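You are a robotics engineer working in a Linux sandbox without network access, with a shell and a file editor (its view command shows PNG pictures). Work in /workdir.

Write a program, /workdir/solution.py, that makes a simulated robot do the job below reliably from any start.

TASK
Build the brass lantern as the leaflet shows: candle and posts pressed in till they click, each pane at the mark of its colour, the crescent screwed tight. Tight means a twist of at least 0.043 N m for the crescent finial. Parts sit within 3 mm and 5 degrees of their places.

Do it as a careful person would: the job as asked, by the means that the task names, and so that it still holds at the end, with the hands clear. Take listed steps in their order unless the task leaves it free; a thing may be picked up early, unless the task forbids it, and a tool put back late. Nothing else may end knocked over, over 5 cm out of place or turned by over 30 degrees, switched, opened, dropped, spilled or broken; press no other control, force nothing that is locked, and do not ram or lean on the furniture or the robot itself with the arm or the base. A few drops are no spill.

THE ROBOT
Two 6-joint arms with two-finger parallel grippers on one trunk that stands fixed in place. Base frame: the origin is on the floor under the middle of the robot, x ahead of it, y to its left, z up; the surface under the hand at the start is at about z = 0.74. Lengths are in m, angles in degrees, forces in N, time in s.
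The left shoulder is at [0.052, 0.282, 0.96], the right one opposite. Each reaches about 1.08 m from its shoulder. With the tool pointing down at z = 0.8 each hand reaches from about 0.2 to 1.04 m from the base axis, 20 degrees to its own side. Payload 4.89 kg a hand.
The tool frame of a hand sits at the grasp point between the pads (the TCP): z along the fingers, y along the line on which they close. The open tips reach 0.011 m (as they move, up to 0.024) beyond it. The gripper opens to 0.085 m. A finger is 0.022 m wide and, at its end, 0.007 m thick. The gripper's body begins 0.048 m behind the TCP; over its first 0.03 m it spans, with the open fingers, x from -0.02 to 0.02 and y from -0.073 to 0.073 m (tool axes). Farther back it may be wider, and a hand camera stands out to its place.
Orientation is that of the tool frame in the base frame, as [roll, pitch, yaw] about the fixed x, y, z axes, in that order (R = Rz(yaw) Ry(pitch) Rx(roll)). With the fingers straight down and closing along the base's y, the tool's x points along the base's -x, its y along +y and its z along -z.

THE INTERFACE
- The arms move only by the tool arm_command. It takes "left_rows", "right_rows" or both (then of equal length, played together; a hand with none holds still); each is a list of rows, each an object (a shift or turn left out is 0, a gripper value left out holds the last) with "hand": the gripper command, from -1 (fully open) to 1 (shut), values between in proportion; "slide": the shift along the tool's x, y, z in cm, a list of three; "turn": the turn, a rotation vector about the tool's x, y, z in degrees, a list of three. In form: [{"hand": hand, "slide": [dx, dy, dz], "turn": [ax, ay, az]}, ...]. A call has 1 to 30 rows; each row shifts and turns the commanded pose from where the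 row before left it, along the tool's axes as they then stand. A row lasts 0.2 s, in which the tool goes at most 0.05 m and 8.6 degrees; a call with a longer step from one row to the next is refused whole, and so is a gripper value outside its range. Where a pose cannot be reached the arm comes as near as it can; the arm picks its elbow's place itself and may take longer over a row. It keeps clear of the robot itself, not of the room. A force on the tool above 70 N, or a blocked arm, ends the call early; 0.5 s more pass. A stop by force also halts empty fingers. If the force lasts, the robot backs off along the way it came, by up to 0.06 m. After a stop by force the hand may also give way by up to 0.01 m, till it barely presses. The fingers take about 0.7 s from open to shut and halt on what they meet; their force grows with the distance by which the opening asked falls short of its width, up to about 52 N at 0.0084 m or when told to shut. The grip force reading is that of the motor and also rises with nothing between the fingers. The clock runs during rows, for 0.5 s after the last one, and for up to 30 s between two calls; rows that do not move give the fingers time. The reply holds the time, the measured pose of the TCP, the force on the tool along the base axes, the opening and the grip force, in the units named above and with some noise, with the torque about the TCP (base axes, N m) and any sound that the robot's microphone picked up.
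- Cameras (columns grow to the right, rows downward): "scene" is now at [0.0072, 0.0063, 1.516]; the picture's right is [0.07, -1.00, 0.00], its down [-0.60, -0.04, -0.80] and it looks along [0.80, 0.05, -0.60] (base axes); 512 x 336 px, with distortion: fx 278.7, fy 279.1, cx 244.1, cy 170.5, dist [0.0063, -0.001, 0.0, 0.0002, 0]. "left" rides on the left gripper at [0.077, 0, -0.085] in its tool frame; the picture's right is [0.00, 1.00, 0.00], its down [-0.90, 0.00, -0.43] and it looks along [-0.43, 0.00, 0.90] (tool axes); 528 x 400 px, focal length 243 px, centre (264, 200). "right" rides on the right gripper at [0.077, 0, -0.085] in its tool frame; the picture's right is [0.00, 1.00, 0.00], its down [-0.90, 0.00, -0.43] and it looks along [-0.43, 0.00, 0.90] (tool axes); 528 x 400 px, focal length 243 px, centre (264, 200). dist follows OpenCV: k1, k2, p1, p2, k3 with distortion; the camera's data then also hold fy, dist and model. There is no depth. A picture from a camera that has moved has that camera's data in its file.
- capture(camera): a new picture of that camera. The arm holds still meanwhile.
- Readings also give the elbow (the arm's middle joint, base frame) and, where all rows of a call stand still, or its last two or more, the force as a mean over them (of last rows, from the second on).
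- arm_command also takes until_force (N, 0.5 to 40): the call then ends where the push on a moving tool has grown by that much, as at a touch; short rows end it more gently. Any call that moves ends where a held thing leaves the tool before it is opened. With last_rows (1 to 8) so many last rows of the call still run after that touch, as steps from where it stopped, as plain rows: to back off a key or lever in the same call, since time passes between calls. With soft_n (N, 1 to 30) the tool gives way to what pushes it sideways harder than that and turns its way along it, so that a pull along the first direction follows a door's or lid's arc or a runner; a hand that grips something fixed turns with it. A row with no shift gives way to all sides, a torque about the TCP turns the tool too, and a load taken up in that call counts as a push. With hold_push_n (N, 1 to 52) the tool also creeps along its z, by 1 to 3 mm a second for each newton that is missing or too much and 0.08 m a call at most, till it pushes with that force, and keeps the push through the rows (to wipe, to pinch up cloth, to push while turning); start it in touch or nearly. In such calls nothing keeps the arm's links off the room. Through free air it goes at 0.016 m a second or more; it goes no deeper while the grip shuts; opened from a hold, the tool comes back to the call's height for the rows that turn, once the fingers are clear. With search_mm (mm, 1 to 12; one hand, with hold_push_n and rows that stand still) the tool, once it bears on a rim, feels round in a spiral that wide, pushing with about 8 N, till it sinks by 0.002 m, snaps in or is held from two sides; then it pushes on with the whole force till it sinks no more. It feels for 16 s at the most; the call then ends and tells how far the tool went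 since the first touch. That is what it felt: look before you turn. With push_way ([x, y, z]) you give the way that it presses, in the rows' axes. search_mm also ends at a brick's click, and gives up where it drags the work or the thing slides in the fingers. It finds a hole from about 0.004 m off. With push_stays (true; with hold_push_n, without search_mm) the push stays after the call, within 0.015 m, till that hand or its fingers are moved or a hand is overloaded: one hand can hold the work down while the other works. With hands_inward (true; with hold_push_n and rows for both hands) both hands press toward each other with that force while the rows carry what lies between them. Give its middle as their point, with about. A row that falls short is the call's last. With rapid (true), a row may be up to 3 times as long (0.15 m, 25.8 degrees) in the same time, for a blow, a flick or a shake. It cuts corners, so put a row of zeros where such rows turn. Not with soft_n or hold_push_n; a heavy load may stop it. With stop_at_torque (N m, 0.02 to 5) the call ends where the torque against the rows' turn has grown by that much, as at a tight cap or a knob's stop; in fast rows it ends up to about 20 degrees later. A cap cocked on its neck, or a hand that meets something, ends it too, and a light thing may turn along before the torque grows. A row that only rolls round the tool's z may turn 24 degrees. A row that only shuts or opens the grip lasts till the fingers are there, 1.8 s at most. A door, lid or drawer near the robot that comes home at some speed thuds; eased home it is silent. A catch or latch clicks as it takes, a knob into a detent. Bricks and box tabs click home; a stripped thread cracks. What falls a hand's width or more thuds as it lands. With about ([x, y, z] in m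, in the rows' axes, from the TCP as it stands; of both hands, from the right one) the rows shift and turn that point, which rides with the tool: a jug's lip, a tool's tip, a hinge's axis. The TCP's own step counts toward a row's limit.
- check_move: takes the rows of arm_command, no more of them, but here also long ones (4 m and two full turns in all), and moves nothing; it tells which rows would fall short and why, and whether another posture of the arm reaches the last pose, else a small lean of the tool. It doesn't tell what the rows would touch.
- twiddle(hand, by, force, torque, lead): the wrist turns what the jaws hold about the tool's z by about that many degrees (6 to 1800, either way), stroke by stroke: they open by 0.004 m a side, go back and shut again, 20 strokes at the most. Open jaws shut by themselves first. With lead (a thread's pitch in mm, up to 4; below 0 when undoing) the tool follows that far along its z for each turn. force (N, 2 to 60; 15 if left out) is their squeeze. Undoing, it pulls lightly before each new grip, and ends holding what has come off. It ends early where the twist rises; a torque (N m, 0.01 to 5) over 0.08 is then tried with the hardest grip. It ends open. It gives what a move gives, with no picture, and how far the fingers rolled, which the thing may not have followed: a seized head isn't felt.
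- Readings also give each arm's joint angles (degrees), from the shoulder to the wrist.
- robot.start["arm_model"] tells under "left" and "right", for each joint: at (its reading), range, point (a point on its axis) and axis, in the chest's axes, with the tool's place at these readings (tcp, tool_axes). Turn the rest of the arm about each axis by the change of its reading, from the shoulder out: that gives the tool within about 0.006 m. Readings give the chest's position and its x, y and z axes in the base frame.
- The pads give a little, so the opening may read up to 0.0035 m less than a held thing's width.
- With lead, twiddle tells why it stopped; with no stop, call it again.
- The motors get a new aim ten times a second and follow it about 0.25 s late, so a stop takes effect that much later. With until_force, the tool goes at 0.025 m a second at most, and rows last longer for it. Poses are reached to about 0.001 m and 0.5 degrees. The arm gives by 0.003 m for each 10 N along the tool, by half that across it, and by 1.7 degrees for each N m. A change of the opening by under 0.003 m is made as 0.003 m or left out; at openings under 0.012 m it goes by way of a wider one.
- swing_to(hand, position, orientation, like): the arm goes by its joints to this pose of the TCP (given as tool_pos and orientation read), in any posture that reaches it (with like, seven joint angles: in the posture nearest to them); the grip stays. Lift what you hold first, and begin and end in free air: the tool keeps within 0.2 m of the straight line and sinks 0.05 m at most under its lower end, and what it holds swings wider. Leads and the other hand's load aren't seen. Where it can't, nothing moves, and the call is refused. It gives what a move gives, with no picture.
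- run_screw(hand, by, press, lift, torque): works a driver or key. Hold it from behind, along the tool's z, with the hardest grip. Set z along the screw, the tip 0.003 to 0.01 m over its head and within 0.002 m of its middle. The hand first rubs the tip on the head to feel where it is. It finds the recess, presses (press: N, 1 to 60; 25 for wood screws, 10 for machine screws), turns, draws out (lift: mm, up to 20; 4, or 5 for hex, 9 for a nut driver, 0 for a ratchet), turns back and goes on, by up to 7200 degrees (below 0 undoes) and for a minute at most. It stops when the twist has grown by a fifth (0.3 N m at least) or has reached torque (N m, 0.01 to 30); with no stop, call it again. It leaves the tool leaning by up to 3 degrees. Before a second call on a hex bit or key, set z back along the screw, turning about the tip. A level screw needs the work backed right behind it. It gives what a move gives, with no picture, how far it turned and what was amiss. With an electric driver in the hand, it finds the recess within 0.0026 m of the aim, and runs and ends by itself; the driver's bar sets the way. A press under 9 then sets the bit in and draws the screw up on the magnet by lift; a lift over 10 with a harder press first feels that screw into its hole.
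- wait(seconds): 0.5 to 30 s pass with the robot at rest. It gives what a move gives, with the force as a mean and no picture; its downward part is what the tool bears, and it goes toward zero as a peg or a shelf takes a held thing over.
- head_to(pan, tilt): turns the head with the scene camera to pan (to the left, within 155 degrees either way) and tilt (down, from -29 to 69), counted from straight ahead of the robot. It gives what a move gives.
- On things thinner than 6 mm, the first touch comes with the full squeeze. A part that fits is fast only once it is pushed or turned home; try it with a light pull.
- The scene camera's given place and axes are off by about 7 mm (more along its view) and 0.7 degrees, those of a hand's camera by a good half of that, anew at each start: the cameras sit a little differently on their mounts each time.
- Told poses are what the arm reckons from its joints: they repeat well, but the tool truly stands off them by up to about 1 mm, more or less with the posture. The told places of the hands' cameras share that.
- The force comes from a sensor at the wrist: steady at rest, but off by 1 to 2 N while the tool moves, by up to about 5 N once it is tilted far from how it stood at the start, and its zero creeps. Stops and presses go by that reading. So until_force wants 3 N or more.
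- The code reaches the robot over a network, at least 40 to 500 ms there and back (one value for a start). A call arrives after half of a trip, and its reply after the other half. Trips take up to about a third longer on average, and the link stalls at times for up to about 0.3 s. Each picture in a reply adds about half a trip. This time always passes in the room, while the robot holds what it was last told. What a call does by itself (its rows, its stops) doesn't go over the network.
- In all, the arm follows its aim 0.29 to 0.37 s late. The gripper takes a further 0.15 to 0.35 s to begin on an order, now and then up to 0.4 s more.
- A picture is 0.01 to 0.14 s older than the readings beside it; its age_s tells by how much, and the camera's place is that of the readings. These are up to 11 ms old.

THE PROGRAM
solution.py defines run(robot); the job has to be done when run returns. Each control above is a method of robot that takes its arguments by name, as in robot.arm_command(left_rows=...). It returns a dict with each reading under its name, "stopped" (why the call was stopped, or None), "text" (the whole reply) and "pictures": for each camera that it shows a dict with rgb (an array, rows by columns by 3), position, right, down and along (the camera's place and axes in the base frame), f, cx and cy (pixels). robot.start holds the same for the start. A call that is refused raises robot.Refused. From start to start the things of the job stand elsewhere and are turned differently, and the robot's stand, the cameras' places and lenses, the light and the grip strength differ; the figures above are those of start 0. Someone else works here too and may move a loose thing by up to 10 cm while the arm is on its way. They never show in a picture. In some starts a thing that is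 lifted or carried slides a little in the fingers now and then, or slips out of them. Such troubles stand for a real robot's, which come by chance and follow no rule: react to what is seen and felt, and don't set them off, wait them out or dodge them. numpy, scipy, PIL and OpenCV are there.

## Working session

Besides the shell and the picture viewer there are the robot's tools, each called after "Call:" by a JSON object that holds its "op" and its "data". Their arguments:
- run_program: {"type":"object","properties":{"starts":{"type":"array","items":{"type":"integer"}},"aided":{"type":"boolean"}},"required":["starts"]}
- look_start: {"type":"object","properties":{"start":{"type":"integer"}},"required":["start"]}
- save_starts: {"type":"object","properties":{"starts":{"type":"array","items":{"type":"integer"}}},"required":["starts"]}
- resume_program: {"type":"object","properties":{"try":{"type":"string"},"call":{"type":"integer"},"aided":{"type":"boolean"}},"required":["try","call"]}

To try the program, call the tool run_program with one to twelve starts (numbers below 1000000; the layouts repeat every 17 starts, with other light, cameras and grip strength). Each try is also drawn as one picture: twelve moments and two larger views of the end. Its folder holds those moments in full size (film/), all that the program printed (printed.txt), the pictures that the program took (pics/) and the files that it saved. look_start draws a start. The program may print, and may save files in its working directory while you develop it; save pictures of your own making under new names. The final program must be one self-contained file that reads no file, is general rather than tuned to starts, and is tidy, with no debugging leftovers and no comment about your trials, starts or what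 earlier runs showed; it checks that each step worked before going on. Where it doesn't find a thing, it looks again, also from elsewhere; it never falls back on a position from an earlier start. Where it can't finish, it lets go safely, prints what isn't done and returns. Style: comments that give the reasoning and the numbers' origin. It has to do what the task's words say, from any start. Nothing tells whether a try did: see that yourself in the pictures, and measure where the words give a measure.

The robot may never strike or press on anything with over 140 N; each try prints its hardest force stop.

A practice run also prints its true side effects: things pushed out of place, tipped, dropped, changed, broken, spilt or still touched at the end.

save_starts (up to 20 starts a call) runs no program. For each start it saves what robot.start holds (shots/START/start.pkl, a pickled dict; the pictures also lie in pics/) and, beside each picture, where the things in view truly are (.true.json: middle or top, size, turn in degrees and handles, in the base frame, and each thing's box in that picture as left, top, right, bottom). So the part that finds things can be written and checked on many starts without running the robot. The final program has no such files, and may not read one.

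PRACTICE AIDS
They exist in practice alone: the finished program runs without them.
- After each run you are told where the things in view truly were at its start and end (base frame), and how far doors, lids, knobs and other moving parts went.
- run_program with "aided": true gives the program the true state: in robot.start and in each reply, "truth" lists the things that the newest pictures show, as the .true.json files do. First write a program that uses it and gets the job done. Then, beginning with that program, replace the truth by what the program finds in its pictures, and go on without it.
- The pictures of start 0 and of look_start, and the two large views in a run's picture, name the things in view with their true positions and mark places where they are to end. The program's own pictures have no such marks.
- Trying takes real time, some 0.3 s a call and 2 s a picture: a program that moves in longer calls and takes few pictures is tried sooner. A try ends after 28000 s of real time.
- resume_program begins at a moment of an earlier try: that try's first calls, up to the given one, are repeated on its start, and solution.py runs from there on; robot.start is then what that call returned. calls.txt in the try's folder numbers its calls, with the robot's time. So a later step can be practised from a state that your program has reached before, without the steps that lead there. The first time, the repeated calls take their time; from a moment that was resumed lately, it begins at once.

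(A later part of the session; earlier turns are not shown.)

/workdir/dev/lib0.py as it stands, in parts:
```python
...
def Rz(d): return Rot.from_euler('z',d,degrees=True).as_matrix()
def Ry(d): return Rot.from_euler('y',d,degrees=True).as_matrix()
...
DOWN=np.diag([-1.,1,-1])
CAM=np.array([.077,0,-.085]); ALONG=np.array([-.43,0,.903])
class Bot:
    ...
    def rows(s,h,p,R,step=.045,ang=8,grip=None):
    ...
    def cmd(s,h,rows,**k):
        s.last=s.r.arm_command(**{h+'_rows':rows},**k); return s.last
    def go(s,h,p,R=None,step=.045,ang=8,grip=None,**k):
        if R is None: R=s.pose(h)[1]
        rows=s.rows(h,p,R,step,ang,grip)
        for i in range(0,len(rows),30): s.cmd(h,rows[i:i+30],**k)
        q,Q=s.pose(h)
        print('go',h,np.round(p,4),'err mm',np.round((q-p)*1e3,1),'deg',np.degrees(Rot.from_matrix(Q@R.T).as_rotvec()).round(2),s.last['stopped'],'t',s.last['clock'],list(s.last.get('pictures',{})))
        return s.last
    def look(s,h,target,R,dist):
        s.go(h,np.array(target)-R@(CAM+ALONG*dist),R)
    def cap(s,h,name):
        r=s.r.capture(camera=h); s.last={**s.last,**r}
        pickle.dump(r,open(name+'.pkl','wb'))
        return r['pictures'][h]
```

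Call:
{"op": "run_program", "data": {"starts": [0], "aided": true}}

```text
start 0: the program ran to its end; ended at 38 s after 30 calls; force stops 0; side effects: none; picture: runs/003_start0/film.png
truly, at the start (base frame, m): lantern base middle [0.859, -0.035, 0.754], turned -99.0 degrees; red pane middle [0.835, -0.198, 0.798], turned -95.0 degrees; green pane middle [0.888, -0.333, 0.798], turned -95.0 degrees; blue pane middle [0.83, -0.263, 0.798], turned -95.0 degrees; red pane middle [0.893, -0.268, 0.798], turned -95.0 degrees; green pane middle [0.824, -0.328, 0.798], turned -95.0 degrees; blue pane middle [0.899, -0.204, 0.798], turned -95.0 degrees; lantern crown middle [0.995, 0.154, 0.747], turned 96.0 degrees; lantern dome middle [1.006, -0.22, 0.781], turned 52.0 degrees; battery candle middle [0.801, 0.097, 0.758], turned -140.0 degrees; lantern post middle [0.798, 0.333, 0.806], turned -93.0 degrees; lantern post middle [0.795, 0.278, 0.806], turned -93.0 degrees; lantern post middle [0.793, 0.223, 0.806], turned -93.0 degrees; lantern post middle [0.854, 0.331, 0.806], turned -93.0 degrees; lantern post middle [0.851, 0.276, 0.806], turned -93.0 degrees; lantern post middle [0.849, 0.221, 0.806], turned -93.0 degrees
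truly, at the end (base frame, m): lantern base middle [0.859, -0.035, 0.754], turned -99.0 degrees; red pane middle [0.835, -0.198, 0.798], turned -95.0 degrees; green pane middle [0.888, -0.333, 0.798], turned -95.0 degrees; blue pane middle [0.83, -0.263, 0.798], turned -95.0 degrees; red pane middle [0.893, -0.268, 0.798], turned -95.0 degrees; green pane middle [0.824, -0.328, 0.798], turned -95.0 degrees; blue pane middle [0.899, -0.204, 0.798], turned -95.0 degrees; lantern crown middle [0.995, 0.154, 0.747], turned 96.0 degrees; lantern dome middle [1.006, -0.22, 0.781], turned 52.0 degrees; battery candle middle [0.801, 0.097, 0.758], turned -140.0 degrees; lantern post middle [0.798, 0.333, 0.806], turned -93.0 degrees; lantern post middle [0.795, 0.278, 0.806], turned -93.0 degrees; lantern post middle [0.793, 0.223, 0.806], turned -93.0 degrees; lantern post middle [0.854, 0.331, 0.806], turned -93.0 degrees; lantern post middle [0.851, 0.276, 0.806], turned -93.0 degrees; lantern post middle [0.849, 0.221, 0.806], turned -93.0 degrees
as far as the arm can: row 10 (row 10: joint 3 at its end (1 is at the shoulder); short by 0.016 m and 1.0 degrees)
right joints allow a turn about the tool's z of: [160.0, -180.0]
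chest position: [0.0001, 0.0001, 0.96]
chest axes: [[1.0, 0.0001, -0.0002], [-0.0001, 1.0, -0.0001], [0.0002, 0.0001, 1.0]]
head pan, tilt: [3.9, 36.9]
dict_keys(['stopped', 'text', 'clock', 'left_tool_pos', 'left_orientation', 'left_ft_force', 'left_ft_torque', 'left_width', 'left_finger_force', 'left_joint angles', 'left_elbow', 'right_tool_pos', 'right_orientation', 'right_ft_force', 'right_ft_torque', 'right_width', 'right_finger_force', 'right_joint angles', 'right_elbow', 'right hand out of reach, approached as far as the arm can', "right joints allow a turn about the tool's z of", 'chest position', 'chest axes', 'head pan, tilt', 'truth', 'pictures'])
taken
go right [1.1008 0.04   0.9633] err mm [-77.4 -78.3  -8.4] deg [ 0.08  1.2  -0.04] None t 4.2 []
go right [ 1.1008 -0.09    0.9633] err mm [-75.3  48.9  -8.7] deg [0.16 1.   0.03] None t 5.6 []
go right [ 0.85 -0.05  1.  ] err mm [-0.8 -0.3  0.8] deg [ 0.2 -0.2  0.1] None t 8.1 []
go right [ 0.85   -0.035   0.8556] err mm [-0.1 -0.1 -0.6] deg [-0.4  0.1  0.1] None t 9.7 []
go right [ 0.8915 -0.035   0.8204] err mm [-31.1  -1.1  24.4] deg [  0.13 -18.3    0.17] None t 11.3 []
go right [ 0.85 -0.25  1.  ] err mm [-0.4  0.5  1. ] deg [-0.1  0.3 -0.1] None t 14.0 []
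go right [ 0.8424 -0.266   0.9137] err mm [ 0.3  0.5 -0.5] deg [-0.1 -0.2 -0.1] None t 15.3 []
go right [ 0.7  -0.25  1.  ] err mm [-0.3 -0.9 -0.1] deg [ 0.4 -0.1 -0.1] None t 17.2 []
go right [ 0.6725 -0.235   0.8004] err mm [-0.3 -0.4 -0.5] deg [-0.2  0.2 -0.1] None t 19.1 []
go right [ 0.7 -0.3  1. ] err mm [ 0.  -0.1  0.4] deg [ 0.  -0.1  0.4] None t 21.4 []
go left [0.8054 0.277  0.9137] err mm [-0.2 -0.3  0.1] deg [-0.   0.  -0.1] None t 23.4 []
go left [0.8  0.15 0.95] err mm [0.1 0.5 0. ] deg [ 0.1 -0.1  0. ] None t 25.2 []
go left [0.8006 0.097  0.8375] err mm [ 0.2 -0.5 -0.4] deg [-0. -0.  0.] None t 26.7 []
go left [0.8  0.15 0.95] err mm [-0.3  0.5  0.4] deg [-0.1 -0.1 -0. ] None t 28.6 []
go left [0.986  0.154  0.8456] err mm [-54.   -0.4  28.1] deg [-0.1  0.  -0.1] None t 30.3 []
go left [0.7 0.3 1. ] err mm [ 0.  -1.   0.3] deg [-0.  -0.1 -0.1] None t 34.0 []
go right [ 0.95 -0.22  1.  ] err mm [-32.4 -10.5  -0.7] deg [ 0.2 -0.2  0. ] None t 36.3 []
go right [ 0.9927 -0.22    0.8946] err mm [-70.8 -10.5  94.8] deg [ 0.2 -0.3 -0.1] None t 37.6 []
```

```bash
cd /workdir; ls runs/003_start0 runs/003_start0/*/; cat runs/003_start0/calls.txt | head -8; head -c 6000 runs/003_start0/printed.txt | tail -c 2500; cat > dev/pk.py <<'E'
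import pickle,sys,cv2,numpy as np
def load(f):
    r=pickle.load(open(f,'rb')); p=list(r['pictures'].values())[0]; return p
def show(files,out,scale=2,rot=True,cols=2):
    ims=[]
    for f in files:
        im=load(f)['rgb'][:,:,::-1]
        if rot: im=im[::-1,::-1]
        ims.append(cv2.resize(np.ascontiguousarray(im),None,fx=scale,fy=scale,interpolation=cv2.INTER_CUBIC))
    while len(ims)%cols: ims.append(np.zeros_like(ims[0]))
    cv2.imwrite(out,np.vstack([np.hstack(ims[i:i+cols]) for i in range(0,len(ims),cols)]))
E
cd dev; python3 -c "
from pk import *
d='../runs/003_start0/'
show([d+'leaf0.pkl'],'../view/a.png',3,cols=1)
show([d+n+'.pkl' for n in ['base0','panes0','cres0','posts0','candle0','crown0']],'../view/b.png',1.5)
"
```

```text
runs/003_start0:
base0.pkl
base1.pkl
calls.txt
candle0.pkl
cres0.pkl
crown0.pkl
dome0.pkl
film
film.png
leaf0.pkl
leaf1.pkl
leaf2.pkl
panes0.pkl
pics
posts0.pkl
printed.txt
solution.py

runs/003_start0/film/:
00_0s.png
01_6s.png
02_6s.png
03_11s.png
04_17s.png
05_17s.png
06_23s.png
07_23s.png
08_29s.png
09_34s.png
10_34s.png
11_38s.png

runs/003_start0/pics/:
000_left.json
000_left.png
000_right.json
000_right.png
000_scene.json
000_scene.png
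002_right.json
002_right.png
004_right.json
004_right.png
007_right.json
007_right.png
010_right.json
010_right.png
013_right.json
013_right.png
016_right.json
016_right.png
020_right.json
020_right.png
024_left.json
024_left.png
027_left.json
027_left.png
031_left.json
031_left.png
036_right.json
036_right.png
1 2.8 s arm_command
2 3.0 s capture
3 4.2 s arm_command
4 4.4 s capture
5 5.6 s arm_command
6 5.8 s capture
7 8.1 s arm_command
8 9.7 s arm_command
as far as the arm can: row 10 (row 10: joint 3 at its end (1 is at the shoulder); short by 0.016 m and 1.0 degrees)
right joints allow a turn about the tool's z of: [160.0, -180.0]
chest position: [0.0001, 0.0001, 0.96]
chest axes: [[1.0, 0.0001, -0.0002], [-0.0001, 1.0, -0.0001], [0.0002, 0.0001, 1.0]]
head pan, tilt: [3.9, 36.9]
dict_keys(['stopped', 'text', 'clock', 'left_tool_pos', 'left_orientation', 'left_ft_force', 'left_ft_torque', 'left_width', 'left_finger_force', 'left_joint angles', 'left_elbow', 'right_tool_pos', 'right_orientation', 'right_ft_force', 'right_ft_torque', 'right_width', 'right_finger_force', 'right_joint angles', 'right_elbow', 'right hand out of reach, approached as far as the arm can', "right joints allow a turn about the tool's z of", 'chest position', 'chest axes', 'head pan, tilt', 'truth', 'pictures'])
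taken
go right [1.1008 0.04   0.9633] err mm [-77.4 -78.3  -8.4] deg [ 0.08  1.2  -0.04] None t 4.2 []
go right [ 1.1008 -0.09    0.9633] err mm [-75.3  48.9  -8.7] deg [0.16 1.   0.03] None t 5.6 []
go right [ 0.85 -0.05  1.  ] err mm [-0.8 -0.3  0.8] deg [ 0.2 -0.2  0.1] None t 8.1 []
go right [ 0.85   -0.035   0.8556] err mm [-0.1 -0.1 -0.6] deg [-0.4  0.1  0.1] None t 9.7 []
go right [ 0.8915 -0.035   0.8204] err mm [-31.1  -1.1  24.4] deg [  0.13 -18.3    0.17] None t 11.3 []
go right [ 0.85 -0.25  1.  ] err mm [-0.4  0.5  1. ] deg [-0.1  0.3 -0.1] None t 14.0 []
go right [ 0.8424 -0.266   0.9137] err mm [ 0.3  0.5 -0.5] deg [-0.1 -0.2 -0.1] None t 15.3 []
go right [ 0.7  -0.25  1.  ] err mm [-0.3 -0.9 -0.1] deg [ 0.4 -0.1 -0.1] None t 17.2 []
go right [ 0.6725 -0.235   0.8004] err mm [-0.3 -0.4 -0.5] deg [-0.2  0.2 -0.1] None t 19.1 []
go right [ 0.7 -0.3  1. ] err mm [ 0.  -0.1  0.4] deg [ 0.  -0.1  0.4] None t 21.4 []
go left [0.8054 0.277  0.9137] err mm [-0.2 -0.3  0.1] deg [-0.   0.  -0.1] None t 23.4 []
go left [0.8  0.15 0.95] err mm [0.1 0.5 0. ] deg [ 0.1 -0.1  0. ] None t 25.2 []
go left [0.8006 0.097  0.8375] err mm [ 0.2 -0.5 -0.4] deg [-0. -0.  0.] None t 26.7 []
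go left [0.8  0.15 0.95] err mm [-0.3  0.5  0.4] deg [-0.1 -0.1 -0. ] None t 28.6 []
go left [0.986  0.154  0.8456] err mm [-54.   -0.4  28.1] deg [-0.1  0.  -0.1] None t 30.3 []
go left [0.7 0.3 1. ] err mm [ 0.  -1.   0.3] deg [-0.  -0.1 -0.1] None t 34.0 []
go right [ 0.95 -0.22  1.  ] err mm [-32.4 -10.5  -0.7] deg [ 0.2 -0.2  0. ] None t 36.3 []
go right [ 0.9927 -0.22    0.8946] err mm [-70.8 -10.5  94.8] deg [ 0.2 -0.3 -0.1] None t 37.6 []
```

View /workdir/view/a.png

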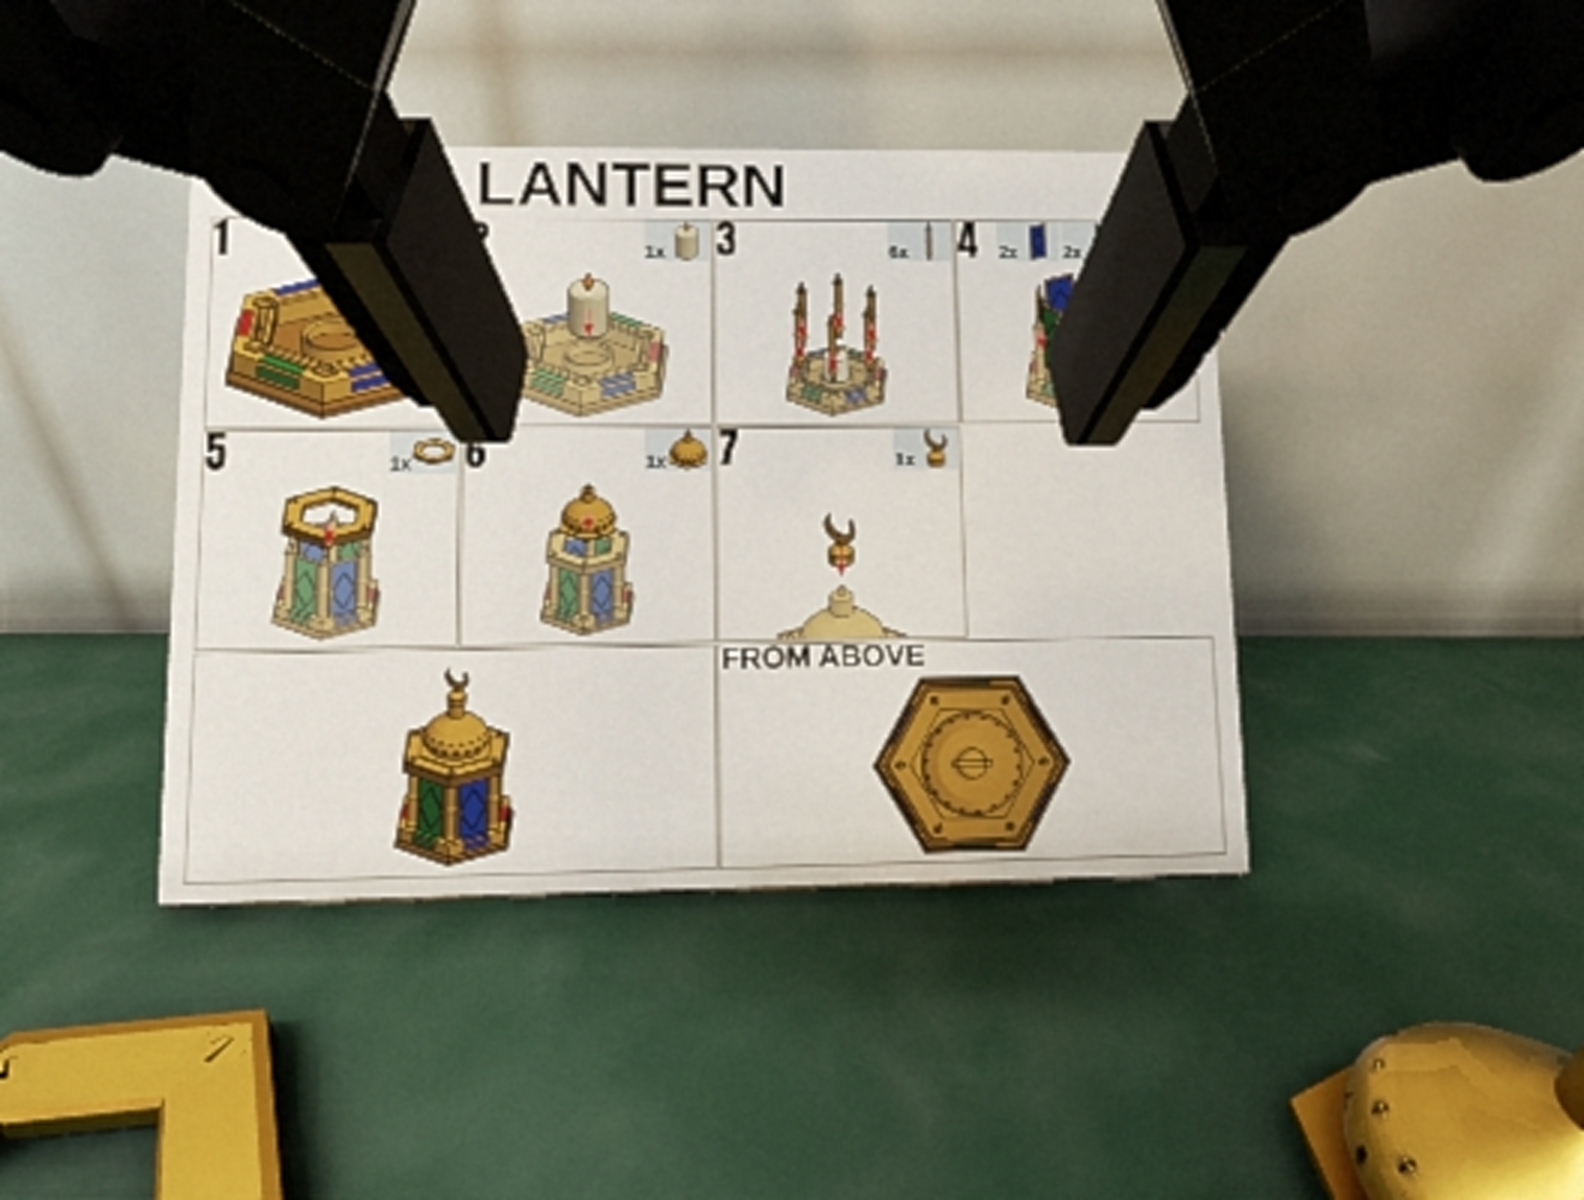

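View /workdir/view/b.png

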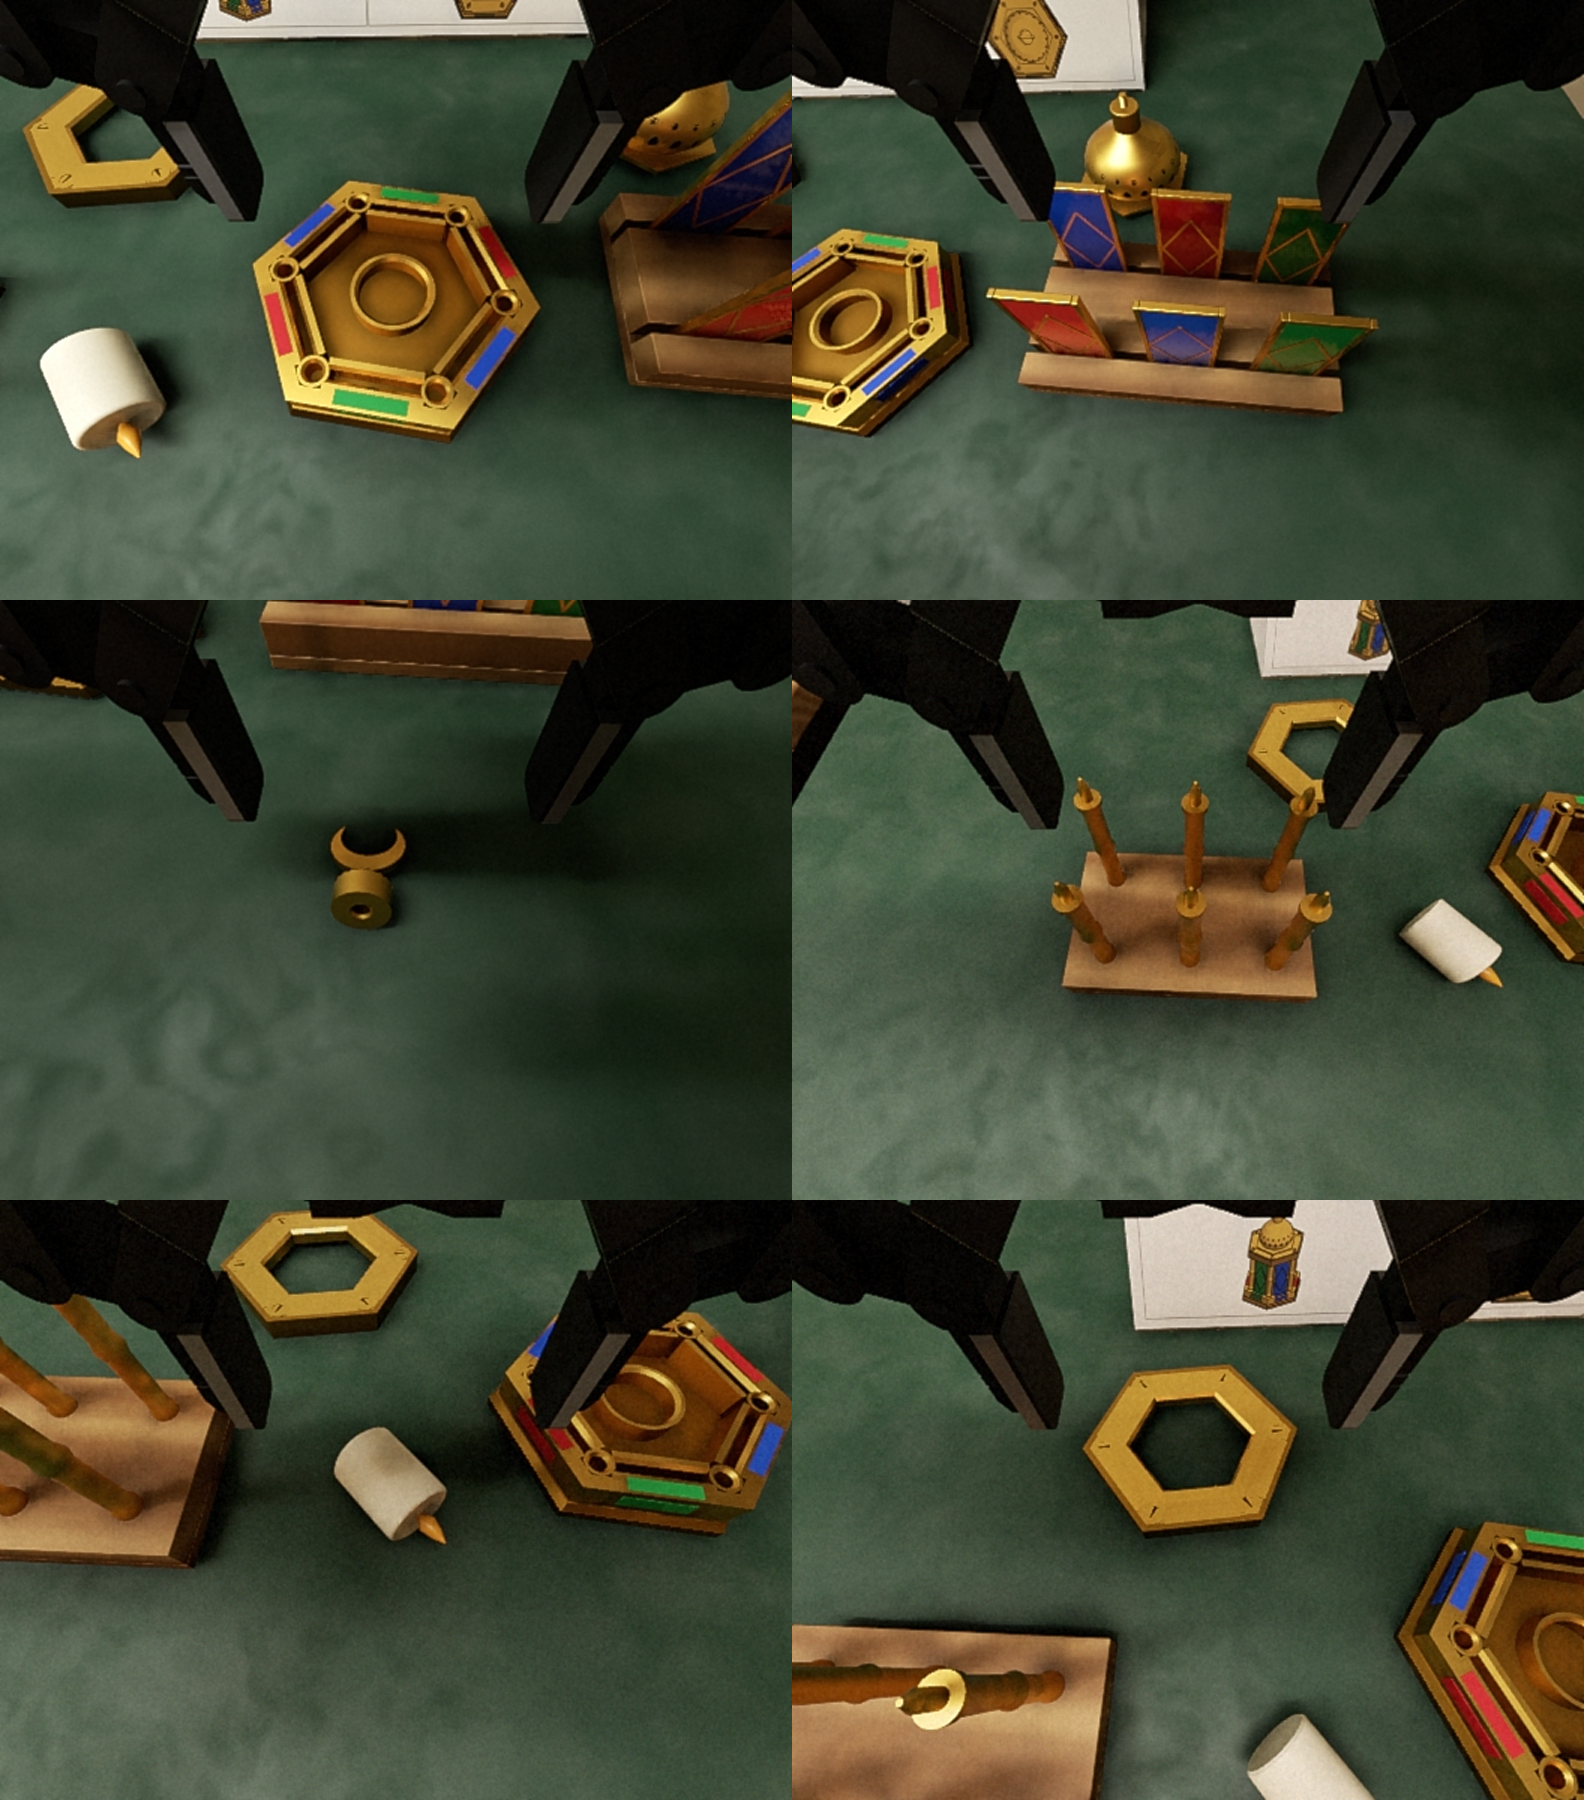

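```bash
cd /workdir; cat > dev/kin.py <<'E'
import numpy as np
from scipy.spatial.transform import Rotation as Rot
def ik(h,p,R):
    """returns joints (deg) and spare reach (m)"""
    s=1 if h=='right' else -1
    W=p-0.2418*R[:,2]-np.array([0.06,-0.42*s,0.96])
    r=np.hypot(W[0],W[1]); az=np.arctan2(W[1],W[0])-s*np.arcsin(0.134/r)
    f=np.array([np.cos(az),np.sin(az),0]); n=np.array([-f[1],f[0],0])
    e=np.cross(R[:,2],n); e/=np.linalg.norm(e)
    V=W-0.1*e; a,b=V@f,V[2]; d=np.hypot(a,b)
    c=np.clip((d*d-.425**2-.392**2)/(2*.425*.392),-1,1); q3=np.arccos(c)
    q2=np.arctan2(a,b)-np.arctan2(.392*np.sin(q3),.425+.392*np.cos(q3))
    q4=q2+q3+np.arctan2(e[2],e@f)
    q5=np.arccos(s*R[:,2]@n)
    q6=s*np.arctan2(e@R[:,1],-e@R[:,0])
    return np.degrees([s*az,q2,q3,q4,q5,q6]),.817-d
if __name__=='__main__':
    import pickle,glob
    for f in glob.glob('../runs/003_start0/*.pkl')[:0]+['../shots/%d/start.pkl'%i for i in range(17)]:
        d=pickle.load(open(f,'rb'))
        for h in ['left','right']:
            R=Rot.from_euler('xyz',d[h+'_orientation'],degrees=True).as_matrix(); p=np.array(d[h+'_tool_pos'])
            c=d['pictures'][h]
            print(h,p,(ik(h,p,R)[0]-np.delete(d[h+'_joint angles'],2)).round(1),c['f'],c['cx'],c['cy'],c.get('dist'),(R.T@(c['position']-p)).round(4),(R.T@c['along']).round(3),c['rgb'].shape)
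        print('   ',d['pictures']['scene']['f'],d['pictures']['scene']['rgb'].shape,d['pictures']['scene']['dist'],d['head pan, tilt'],d['chest position'])
E
cd dev; python3 kin.py | head -24; python3 -c "
import pickle
d=pickle.load(open('../runs/003_start0/base1.pkl','rb')); print({k:v for k,v in d.items() if k not in ('pictures','truth')}); print([t['name'] for t in pickle.load(open('../runs/003_start0/cres0.pkl','rb'))['truth']]) 
print(pickle.load(open('../runs/003_start0/cres0.pkl','rb'))['truth'])
"; head -c 3600 ../runs/003_start0/printed.txt | tail -c 900
```

```text
left [0.6108 0.2541 1.0495] [-0.   0.  -0.1  0.   0.   0.1] 243.0 264.0 200.0 None [ 0.077   0.0001 -0.0837] [-0.43  -0.002  0.903] (400, 528, 3)
right [ 0.665  -0.2573  1.0213] [ 0.  -0.   0.1  0.1  0.   0. ] 243.0 264.0 200.0 None [ 0.0777 -0.0002 -0.0847] [-0.43  -0.001  0.903] (400, 528, 3)
    278.7 (336, 512, 3) [ 0.0063 -0.001   0.      0.0002  0.    ] [3.9, 36.9] [-0.0001, -0.0, 0.96]
left [0.6213 0.2861 0.9874] [-0.  0. -0.  0.  0. -0.] 243.0 264.0 200.0 None [ 0.077   0.0002 -0.0838] [-0.431  0.001  0.902] (400, 528, 3)
right [ 0.5572 -0.2586  0.9965] [-0.1 -0.1  0.   0.1  0.   0. ] 243.0 264.0 200.0 None [ 0.0753  0.0002 -0.0795] [-0.431  0.001  0.902] (400, 528, 3)
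    204.1 (336, 512, 3) [ 0.0063 -0.001   0.      0.0002  0.    ] [16.7, 44.6] [-0.0002, -0.0001, 0.96]
left [0.5691 0.2968 1.0384] [-0.  -0.   0.   0.1 -0.  -0. ] 243.0 264.0 200.0 None [ 0.0766 -0.0002 -0.0842] [-0.43   0.     0.903] (400, 528, 3)
right [ 0.5206 -0.2078  1.0546] [ 0. -0. -0. -0.  0.  0.] 243.0 264.0 200.0 None [ 0.0759  0.0002 -0.0846] [-0.43   0.001  0.903] (400, 528, 3)
    267.6 (336, 512, 3) [ 0.0063 -0.001   0.      0.0002  0.    ] [-9.0, 36.9] [0.0002, 0.0001, 0.96]
left [0.6396 0.1472 1.0118] [ 0.   0.1  0.  -0.   0.   0. ] 243.0 264.0 200.0 None [ 0.0765 -0.0001 -0.0842] [-0.432 -0.001  0.902] (400, 528, 3)
right [ 0.587  -0.4271  1.052 ] [ 0.1  0.   0.1  0.1  0.  -0. ] 243.0 264.0 200.0 None [ 0.0758 -0.0005 -0.0845] [-0.431 -0.001  0.902] (400, 528, 3)
    260.0 (336, 512, 3) [ 0.0063 -0.001   0.      0.0002  0.    ] [-18.2, 44.5] [-0.0001, -0.0, 0.9601]
left [0.6417 0.3116 1.0403] [-0.  0.  0.  0. -0. -0.] 243.0 264.0 200.0 None [ 0.0768 -0.0003 -0.0841] [-0.43   0.002  0.903] (400, 528, 3)
right [ 0.5721 -0.2926  1.0857] [-0.  0.  0.  0.  0. -0.] 243.0 264.0 200.0 None [ 0.0767 -0.0009 -0.0846] [-0.429  0.001  0.903] (400, 528, 3)
    198.9 (336, 512, 3) [ 0.0063 -0.001   0.      0.0002  0.    ] [-1.3, 42.4] [-0.0001, -0.0001, 0.96]
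left [0.4088 0.5934 1.0315] [-0.  -0.1  0.   0.2  0.  -0. ] 243.0 264.0 200.0 None [ 0.0766  0.0001 -0.0843] [-0.431  0.001  0.903] (400, 528, 3)
right [ 0.6211 -0.3471  1.0036] [ 0.   0.   0.   0.1  0.  -0.1] 243.0 264.0 200.0 None [ 0.076   0.001  -0.0848] [-0.431  0.001  0.903] (400, 528, 3)
    271.6 (336, 512, 3) [ 0.0063 -0.001   0.      0.0002  0.    ] [-5.0, 34.6] [-0.0, 0.0001, 0.9602]
left [0.5218 0.2049 1.0886] [ 0.  0. -0.  0.  0.  0.] 243.0 264.0 200.0 None [ 0.0769  0.0004 -0.0838] [-0.429 -0.     0.903] (400, 528, 3)
right [ 0.5299 -0.2734  1.0198] [-0.   0.   0.1  0.  -0.  -0. ] 243.0 264.0 200.0 None [ 0.077   0.0009 -0.0847] [-0.429 -0.     0.903] (400, 528, 3)
    211.5 (336, 512, 3) [ 0.0063 -0.001   0.      0.0002  0.    ] [-3.8, 44.3] [-0.0001, 0.0, 0.9599]
left [0.6178 0.1822 0.9922] [ 0.  0. -0. -0. -0.  0.] 243.0 264.0 200.0 None [ 0.0771  0.0001 -0.0839] [-0.432  0.001  0.902] (400, 528, 3)
right [ 0.6278 -0.4807  1.0697] [-0.  -0.1  0.   0.   0.  -0. ] 243.0 264.0 200.0 None [ 0.0775  0.0004 -0.0845] [-0.432  0.001  0.902] (400, 528, 3)
    230.5 (336, 512, 3) [ 0.0063 -0.001   0.      0.0002  0.    ] [-9.1, 41.9] [0.0, 0.0, 0.9601]
{'stopped': None, 'text': 'taken', 'taken': ''}
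['lantern base', 'red pane', 'green pane', 'blue pane', 'red pane', 'green pane', 'blue pane', 'lantern crown', 'lantern dome', 'battery candle', 'lantern post', 'lantern post', 'lantern post', 'lantern post', 'lantern post', 'lantern post']
[{'name': 'lantern base', 'centre': [0.859, -0.035, 0.754], 'size': [0.159, 0.138, 0.028], 'yaw': -99.0, 'tilt': 0, 'foot_top_z': [0.74, 0.768]}, {'name': 'red pane', 'centre': [0.835, -0.198, 0.798], 'size': [0.041, 0.004, 0.1], 'yaw': -95.0, 'tilt': 0, 'foot_top_z': [0.748, 0.847]}, {'name': 'green pane', 'centre': [0.888, -0.333, 0.798], 'size': [0.041, 0.004, 0.1], 'yaw': -95.0, 'tilt': 0, 'foot_top_z': [0.748, 0.847]}, {'name': 'blue pane', 'centre': [0.83, -0.263, 0.798], 'size': [0.041, 0.004, 0.1], 'yaw': -95.0, 'tilt': 0, 'foot_top_z': [0.748, 0.847]}, {'name': 'red pane', 'centre': [0.893, -0.268, 0.798], 'size': [0.041, 0.004, 0.1], 'yaw': -95.0, 'tilt': 0, 'foot_top_z': [0.748, 0.847]}, {'name': 'green pane', 'centre': [0.824, -0.328, 0.798], 'size': [0.041, 0.004, 0.1], 'yaw': -95.0, 'tilt': 0, 'foot_top_z': [0.748, 0.847]}, {'name': 'blue pane', 'centre': [0.899, -0.204, 0.798], 'size': [0.041, 0.004, 0.1], 'yaw': -95.0, 'tilt': 0, 'foot_top_z': [0.748, 0.847]}, {'name': 'lantern crown', 'centre': [0.995, 0.154, 0.747], 'size': [0.143, 0.124, 0.014], 'yaw': 96.0, 'tilt': 0, 'foot_top_z': [0.74, 0.754]}, {'name': 'lantern dome', 'centre': [1.006, -0.22, 0.781], 'size': [0.099, 0.086, 0.083], 'yaw': 52.0, 'tilt': 0, 'foot_top_z': [0.74, 0.823]}, {'name': 'battery candle', 'centre': [0.801, 0.097, 0.758], 'size': [0.036, 0.036, 0.063], 'yaw': -140.0, 'tilt': 90, 'foot_top_z': [0.74, 0.776]}, {'name': 'lantern post', 'centre': [0.798, 0.333, 0.806], 'size': [0.013, 0.013, 0.113], 'yaw': -93.0, 'tilt': 0, 'foot_top_z': [0.75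, 0.863]}, {'name': 'lantern post', 'centre': [0.795, 0.278, 0.806], 'size': [0.013, 0.013, 0.113], 'yaw': -93.0, 'tilt': 0, 'foot_top_z': [0.75, 0.863]}, {'name': 'lantern post', 'centre': [0.793, 0.223, 0.806], 'size': [0.013, 0.013, 0.113], 'yaw': -93.0, 'tilt': 0, 'foot_top_z': [0.75, 0.863]}, {'name': 'lantern post', 'centre': [0.854, 0.331, 0.806], 'size': [0.013, 0.013, 0.113], 'yaw': -93.0, 'tilt': 0, 'foot_top_z': [0.75, 0.863]}, {'name': 'lantern post', 'centre': [0.851, 0.276, 0.806], 'size': [0.013, 0.013, 0.113], 'yaw': -93.0, 'tilt': 0, 'foot_top_z': [0.75, 0.863]}, {'name': 'lantern post', 'centre': [0.849, 0.221, 0.806], 'size': [0.013, 0.013, 0.113], 'yaw': -93.0, 'tilt': 0, 'foot_top_z': [0.75, 0.863]}]
023, -0.0382, 0.9549]
right_orientation: [180.0, 38.6, 179.9]
right_ft_force: [0.7, -0.5, -1.0]
right_ft_torque: [0.07, -0.02, 0.06]
right_width: 0.0852
right_finger_force: 0.1
right_joint angles: [16.6, 80.1, 0.0, 2.6, 120.1, 100.3, 13.2]
right_elbow: [0.459, -0.2942, 1.0329]
right hand out of reach, approached as far as the arm can: row 10 (row 10: joint 3 at its end (1 is at the shoulder); short by 0.016 m and 1.0 degrees)
right joints allow a turn about the tool's z of: [160.0, -180.0]
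chest position: [0.0001, 0.0001, 0.96]
chest axes: [[1.0, 0.0001, -0.0002], [-0.0001, 1.0, -0.0001], [0.0002, 0.0001, 1.0]]
head pan, tilt: [3.9, 36.9]
dict_keys(['stopped', 'text', 'clock', 'left_tool_pos', 'left_orientation', 'left_ft_force', 'left_ft_torque', 'left_width', 'left_finger_force', 'left_joint angles', 'left_elbow', 'right_tool_pos', 'right_orientation', 'right_ft_force', 'right_ft_torqu
```

View /workdir/runs/003_start0/film.png

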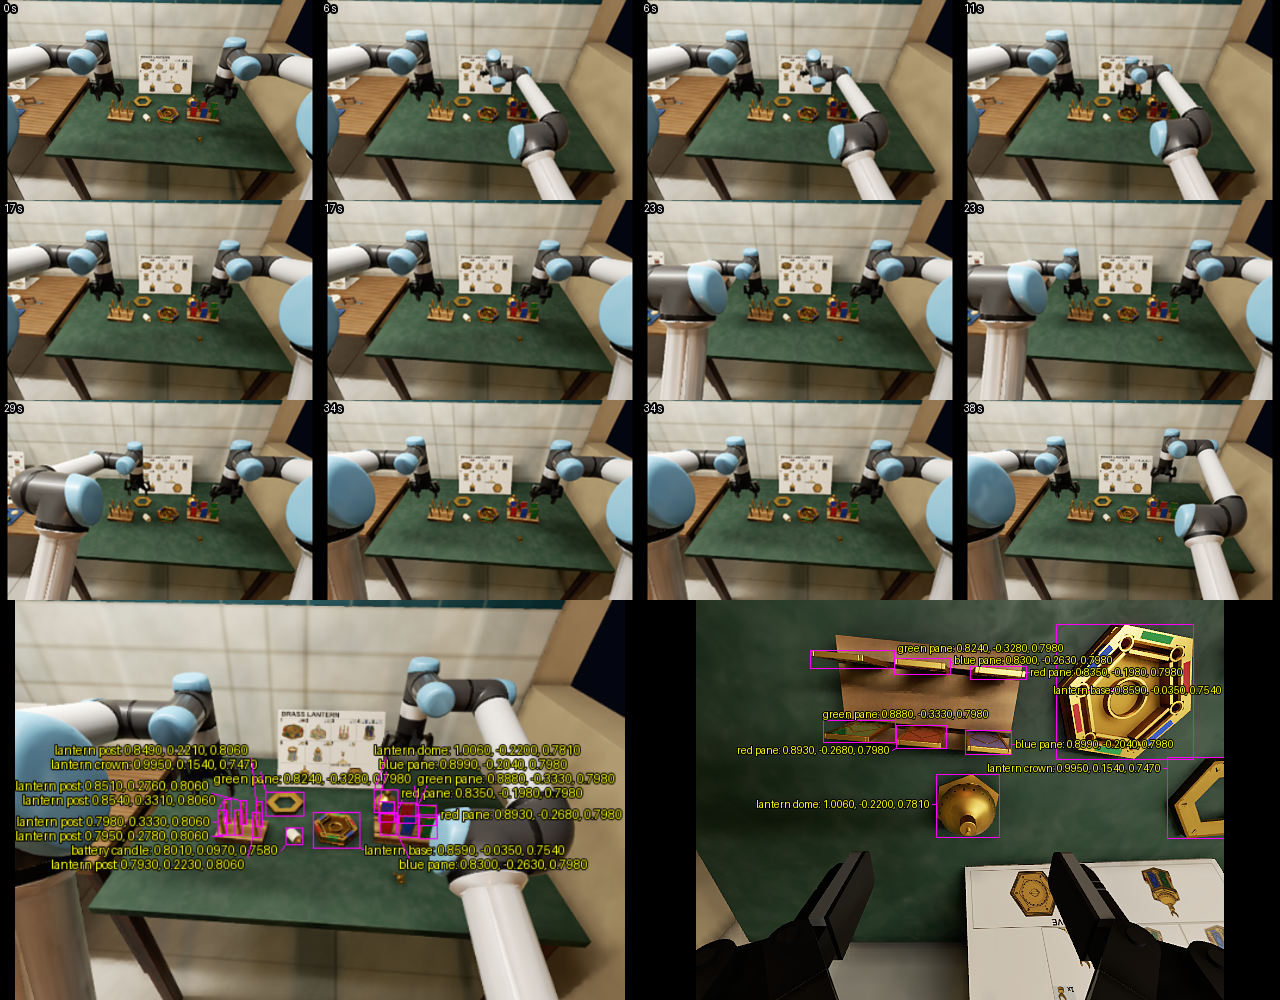

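```bash
cd /workdir; python3 - <<'E'
s=open('dev/lib0.py').read()
k=open('dev/kin.py').read().split("if __name__")[0]
s=s.replace("        pickle.dump(r,open(name+'.pkl','wb'))","        pickle.dump({k:v for k,v in s.last.items()},open(name+'.pkl','wb'))")
s=s.replace("        rows=s.rows(h,p,R,step,ang,grip)\n","        if ik(h,np.array(p),R)[1]<0.002 or abs(ik(h,np.array(p),R)[0][5])>172: print('UNREACHABLE',h,p,ik(h,np.array(p),R)); return None\n        rows=s.rows(h,p,R,step,ang,grip)\n")
s=s.replace("        s.go(h,np.array(target)-R@(CAM+ALONG*dist),R)","        return s.go(h,np.array(target)-R@(CAM+ALONG*dist),R)")
s+='''
    def grip(s,h,w):
        s.cmd(h,[{'hand':float(np.clip(1-2*w/0.085,-1,1))}]); s.rep(h,'grip %.4f'%w)
    def rep(s,h,tag=''):
        L=s.last; print(tag,'t',L['clock'],'pos',L[h+'_tool_pos'],L[h+'_orientation'],'F',L[h+'_ft_force'],'T',L[h+'_ft_torque'],'w',L[h+'_width'],L[h+'_finger_force'],'stop',L['stopped'],{k:v for k,v in L.items() if not k.startswith(('left_','right_','chest','head','right joints','left joints')) and k not in('text','truth','pictures','clock','stopped','taken')})
def T(truth,name): return [t for t in truth if name in t['name']]
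'''
open('dev/lib0.py','w').write(k+s)
E
cat dev/lib0.py > solution.py; cat >> solution.py <<'E'
def run(robot):
    b=Bot(robot); tr=robot.start['truth']
    base=np.array(T(tr,'base')[0]['centre'])
    def orbit(h,tgt,name,views):
        for i,(yaw,tilt,d) in enumerate(views):
            if b.look(h,tgt,Rz(yaw)@Ry(-tilt)@DOWN,d): b.cap(h,f'{name}_{h}{i}')
    if abs(base[0]-0.752)<.002:
        b.go('right',[0.6,-0.2,0.95],DOWN)
        for w in [0.085,0.06,0.04,0.02,0.01,0.0]:
            b.grip('right',w); b.cmd('right',[{}]*2); b.rep('right'); b.cap('right','fing_%02d'%(w*1000))
        b.grip('right',0.085)
        orbit('right',base,'base',[(0,0,.22),(0,0,.17),(0,25,.2),(0,-20,.18),(60,0,.21),(120,0,.21),(170,0,.21),(90,20,.22),(0,0,.3),(-60,0,.21),(-120,0,.21)])
        b.go('right',[0.7,-0.1,1.0],DOWN)
        c=np.mean([t['centre'] for t in T(tr,'pane')],0)
        orbit('right',c,'pane',[(0,0,.25),(32,0,.21),(32,25,.24),(90,0,.22),(-40,0,.22)])
        b.go('right',[0.6,-0.35,1.0],DOWN)
        orbit('left',base,'base',[(0,0,.3),(0,0,.22),(0,25,.2),(-60,0,.21),(-120,0,.21),(0,0,.25),(60,0,.21),(120,0,.21)])
        b.go('left',[0.7,0.1,1.0],DOWN)
        orbit('left',T(tr,'candle')[0]['centre'],'candle',[(0,0,.2),(10,0,.14),(10,25,.16),(-60,0,.16)])
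        b.go('left',[0.7,0.1,1.0],DOWN)
        c=np.mean([t['centre'] for t in T(tr,'post')],0)
        orbit('left',c,'post',[(0,0,.26),(-30,0,.22),(-30,30,.24),(-90,0,.23),(40,0,.23)])
    elif abs(base[0]-0.913)<.002:
        c=np.array(T(tr,'dome')[0]['centre'])
        orbit('right',c,'dome',[(0,0,.26),(0,0,.19),(0,30,.2),(0,-20,.18),(60,0,.2),(120,0,.2),(0,0,.25),(-60,0,.2),(-120,0,.2)])
    else:
        orbit('right',[0.66,-0.23,0.75],'cres',[(0,0,.22),(0,0,.13),(0,25,.14),(0,-22,.125),(45,0,.13),(90,0,.13),(90,25,.14),(150,0,.15),(60,0,.2),(-30,0,.2),(-90,0,.13),(-90,25,.14)])
E
```

```text
(no output)
```

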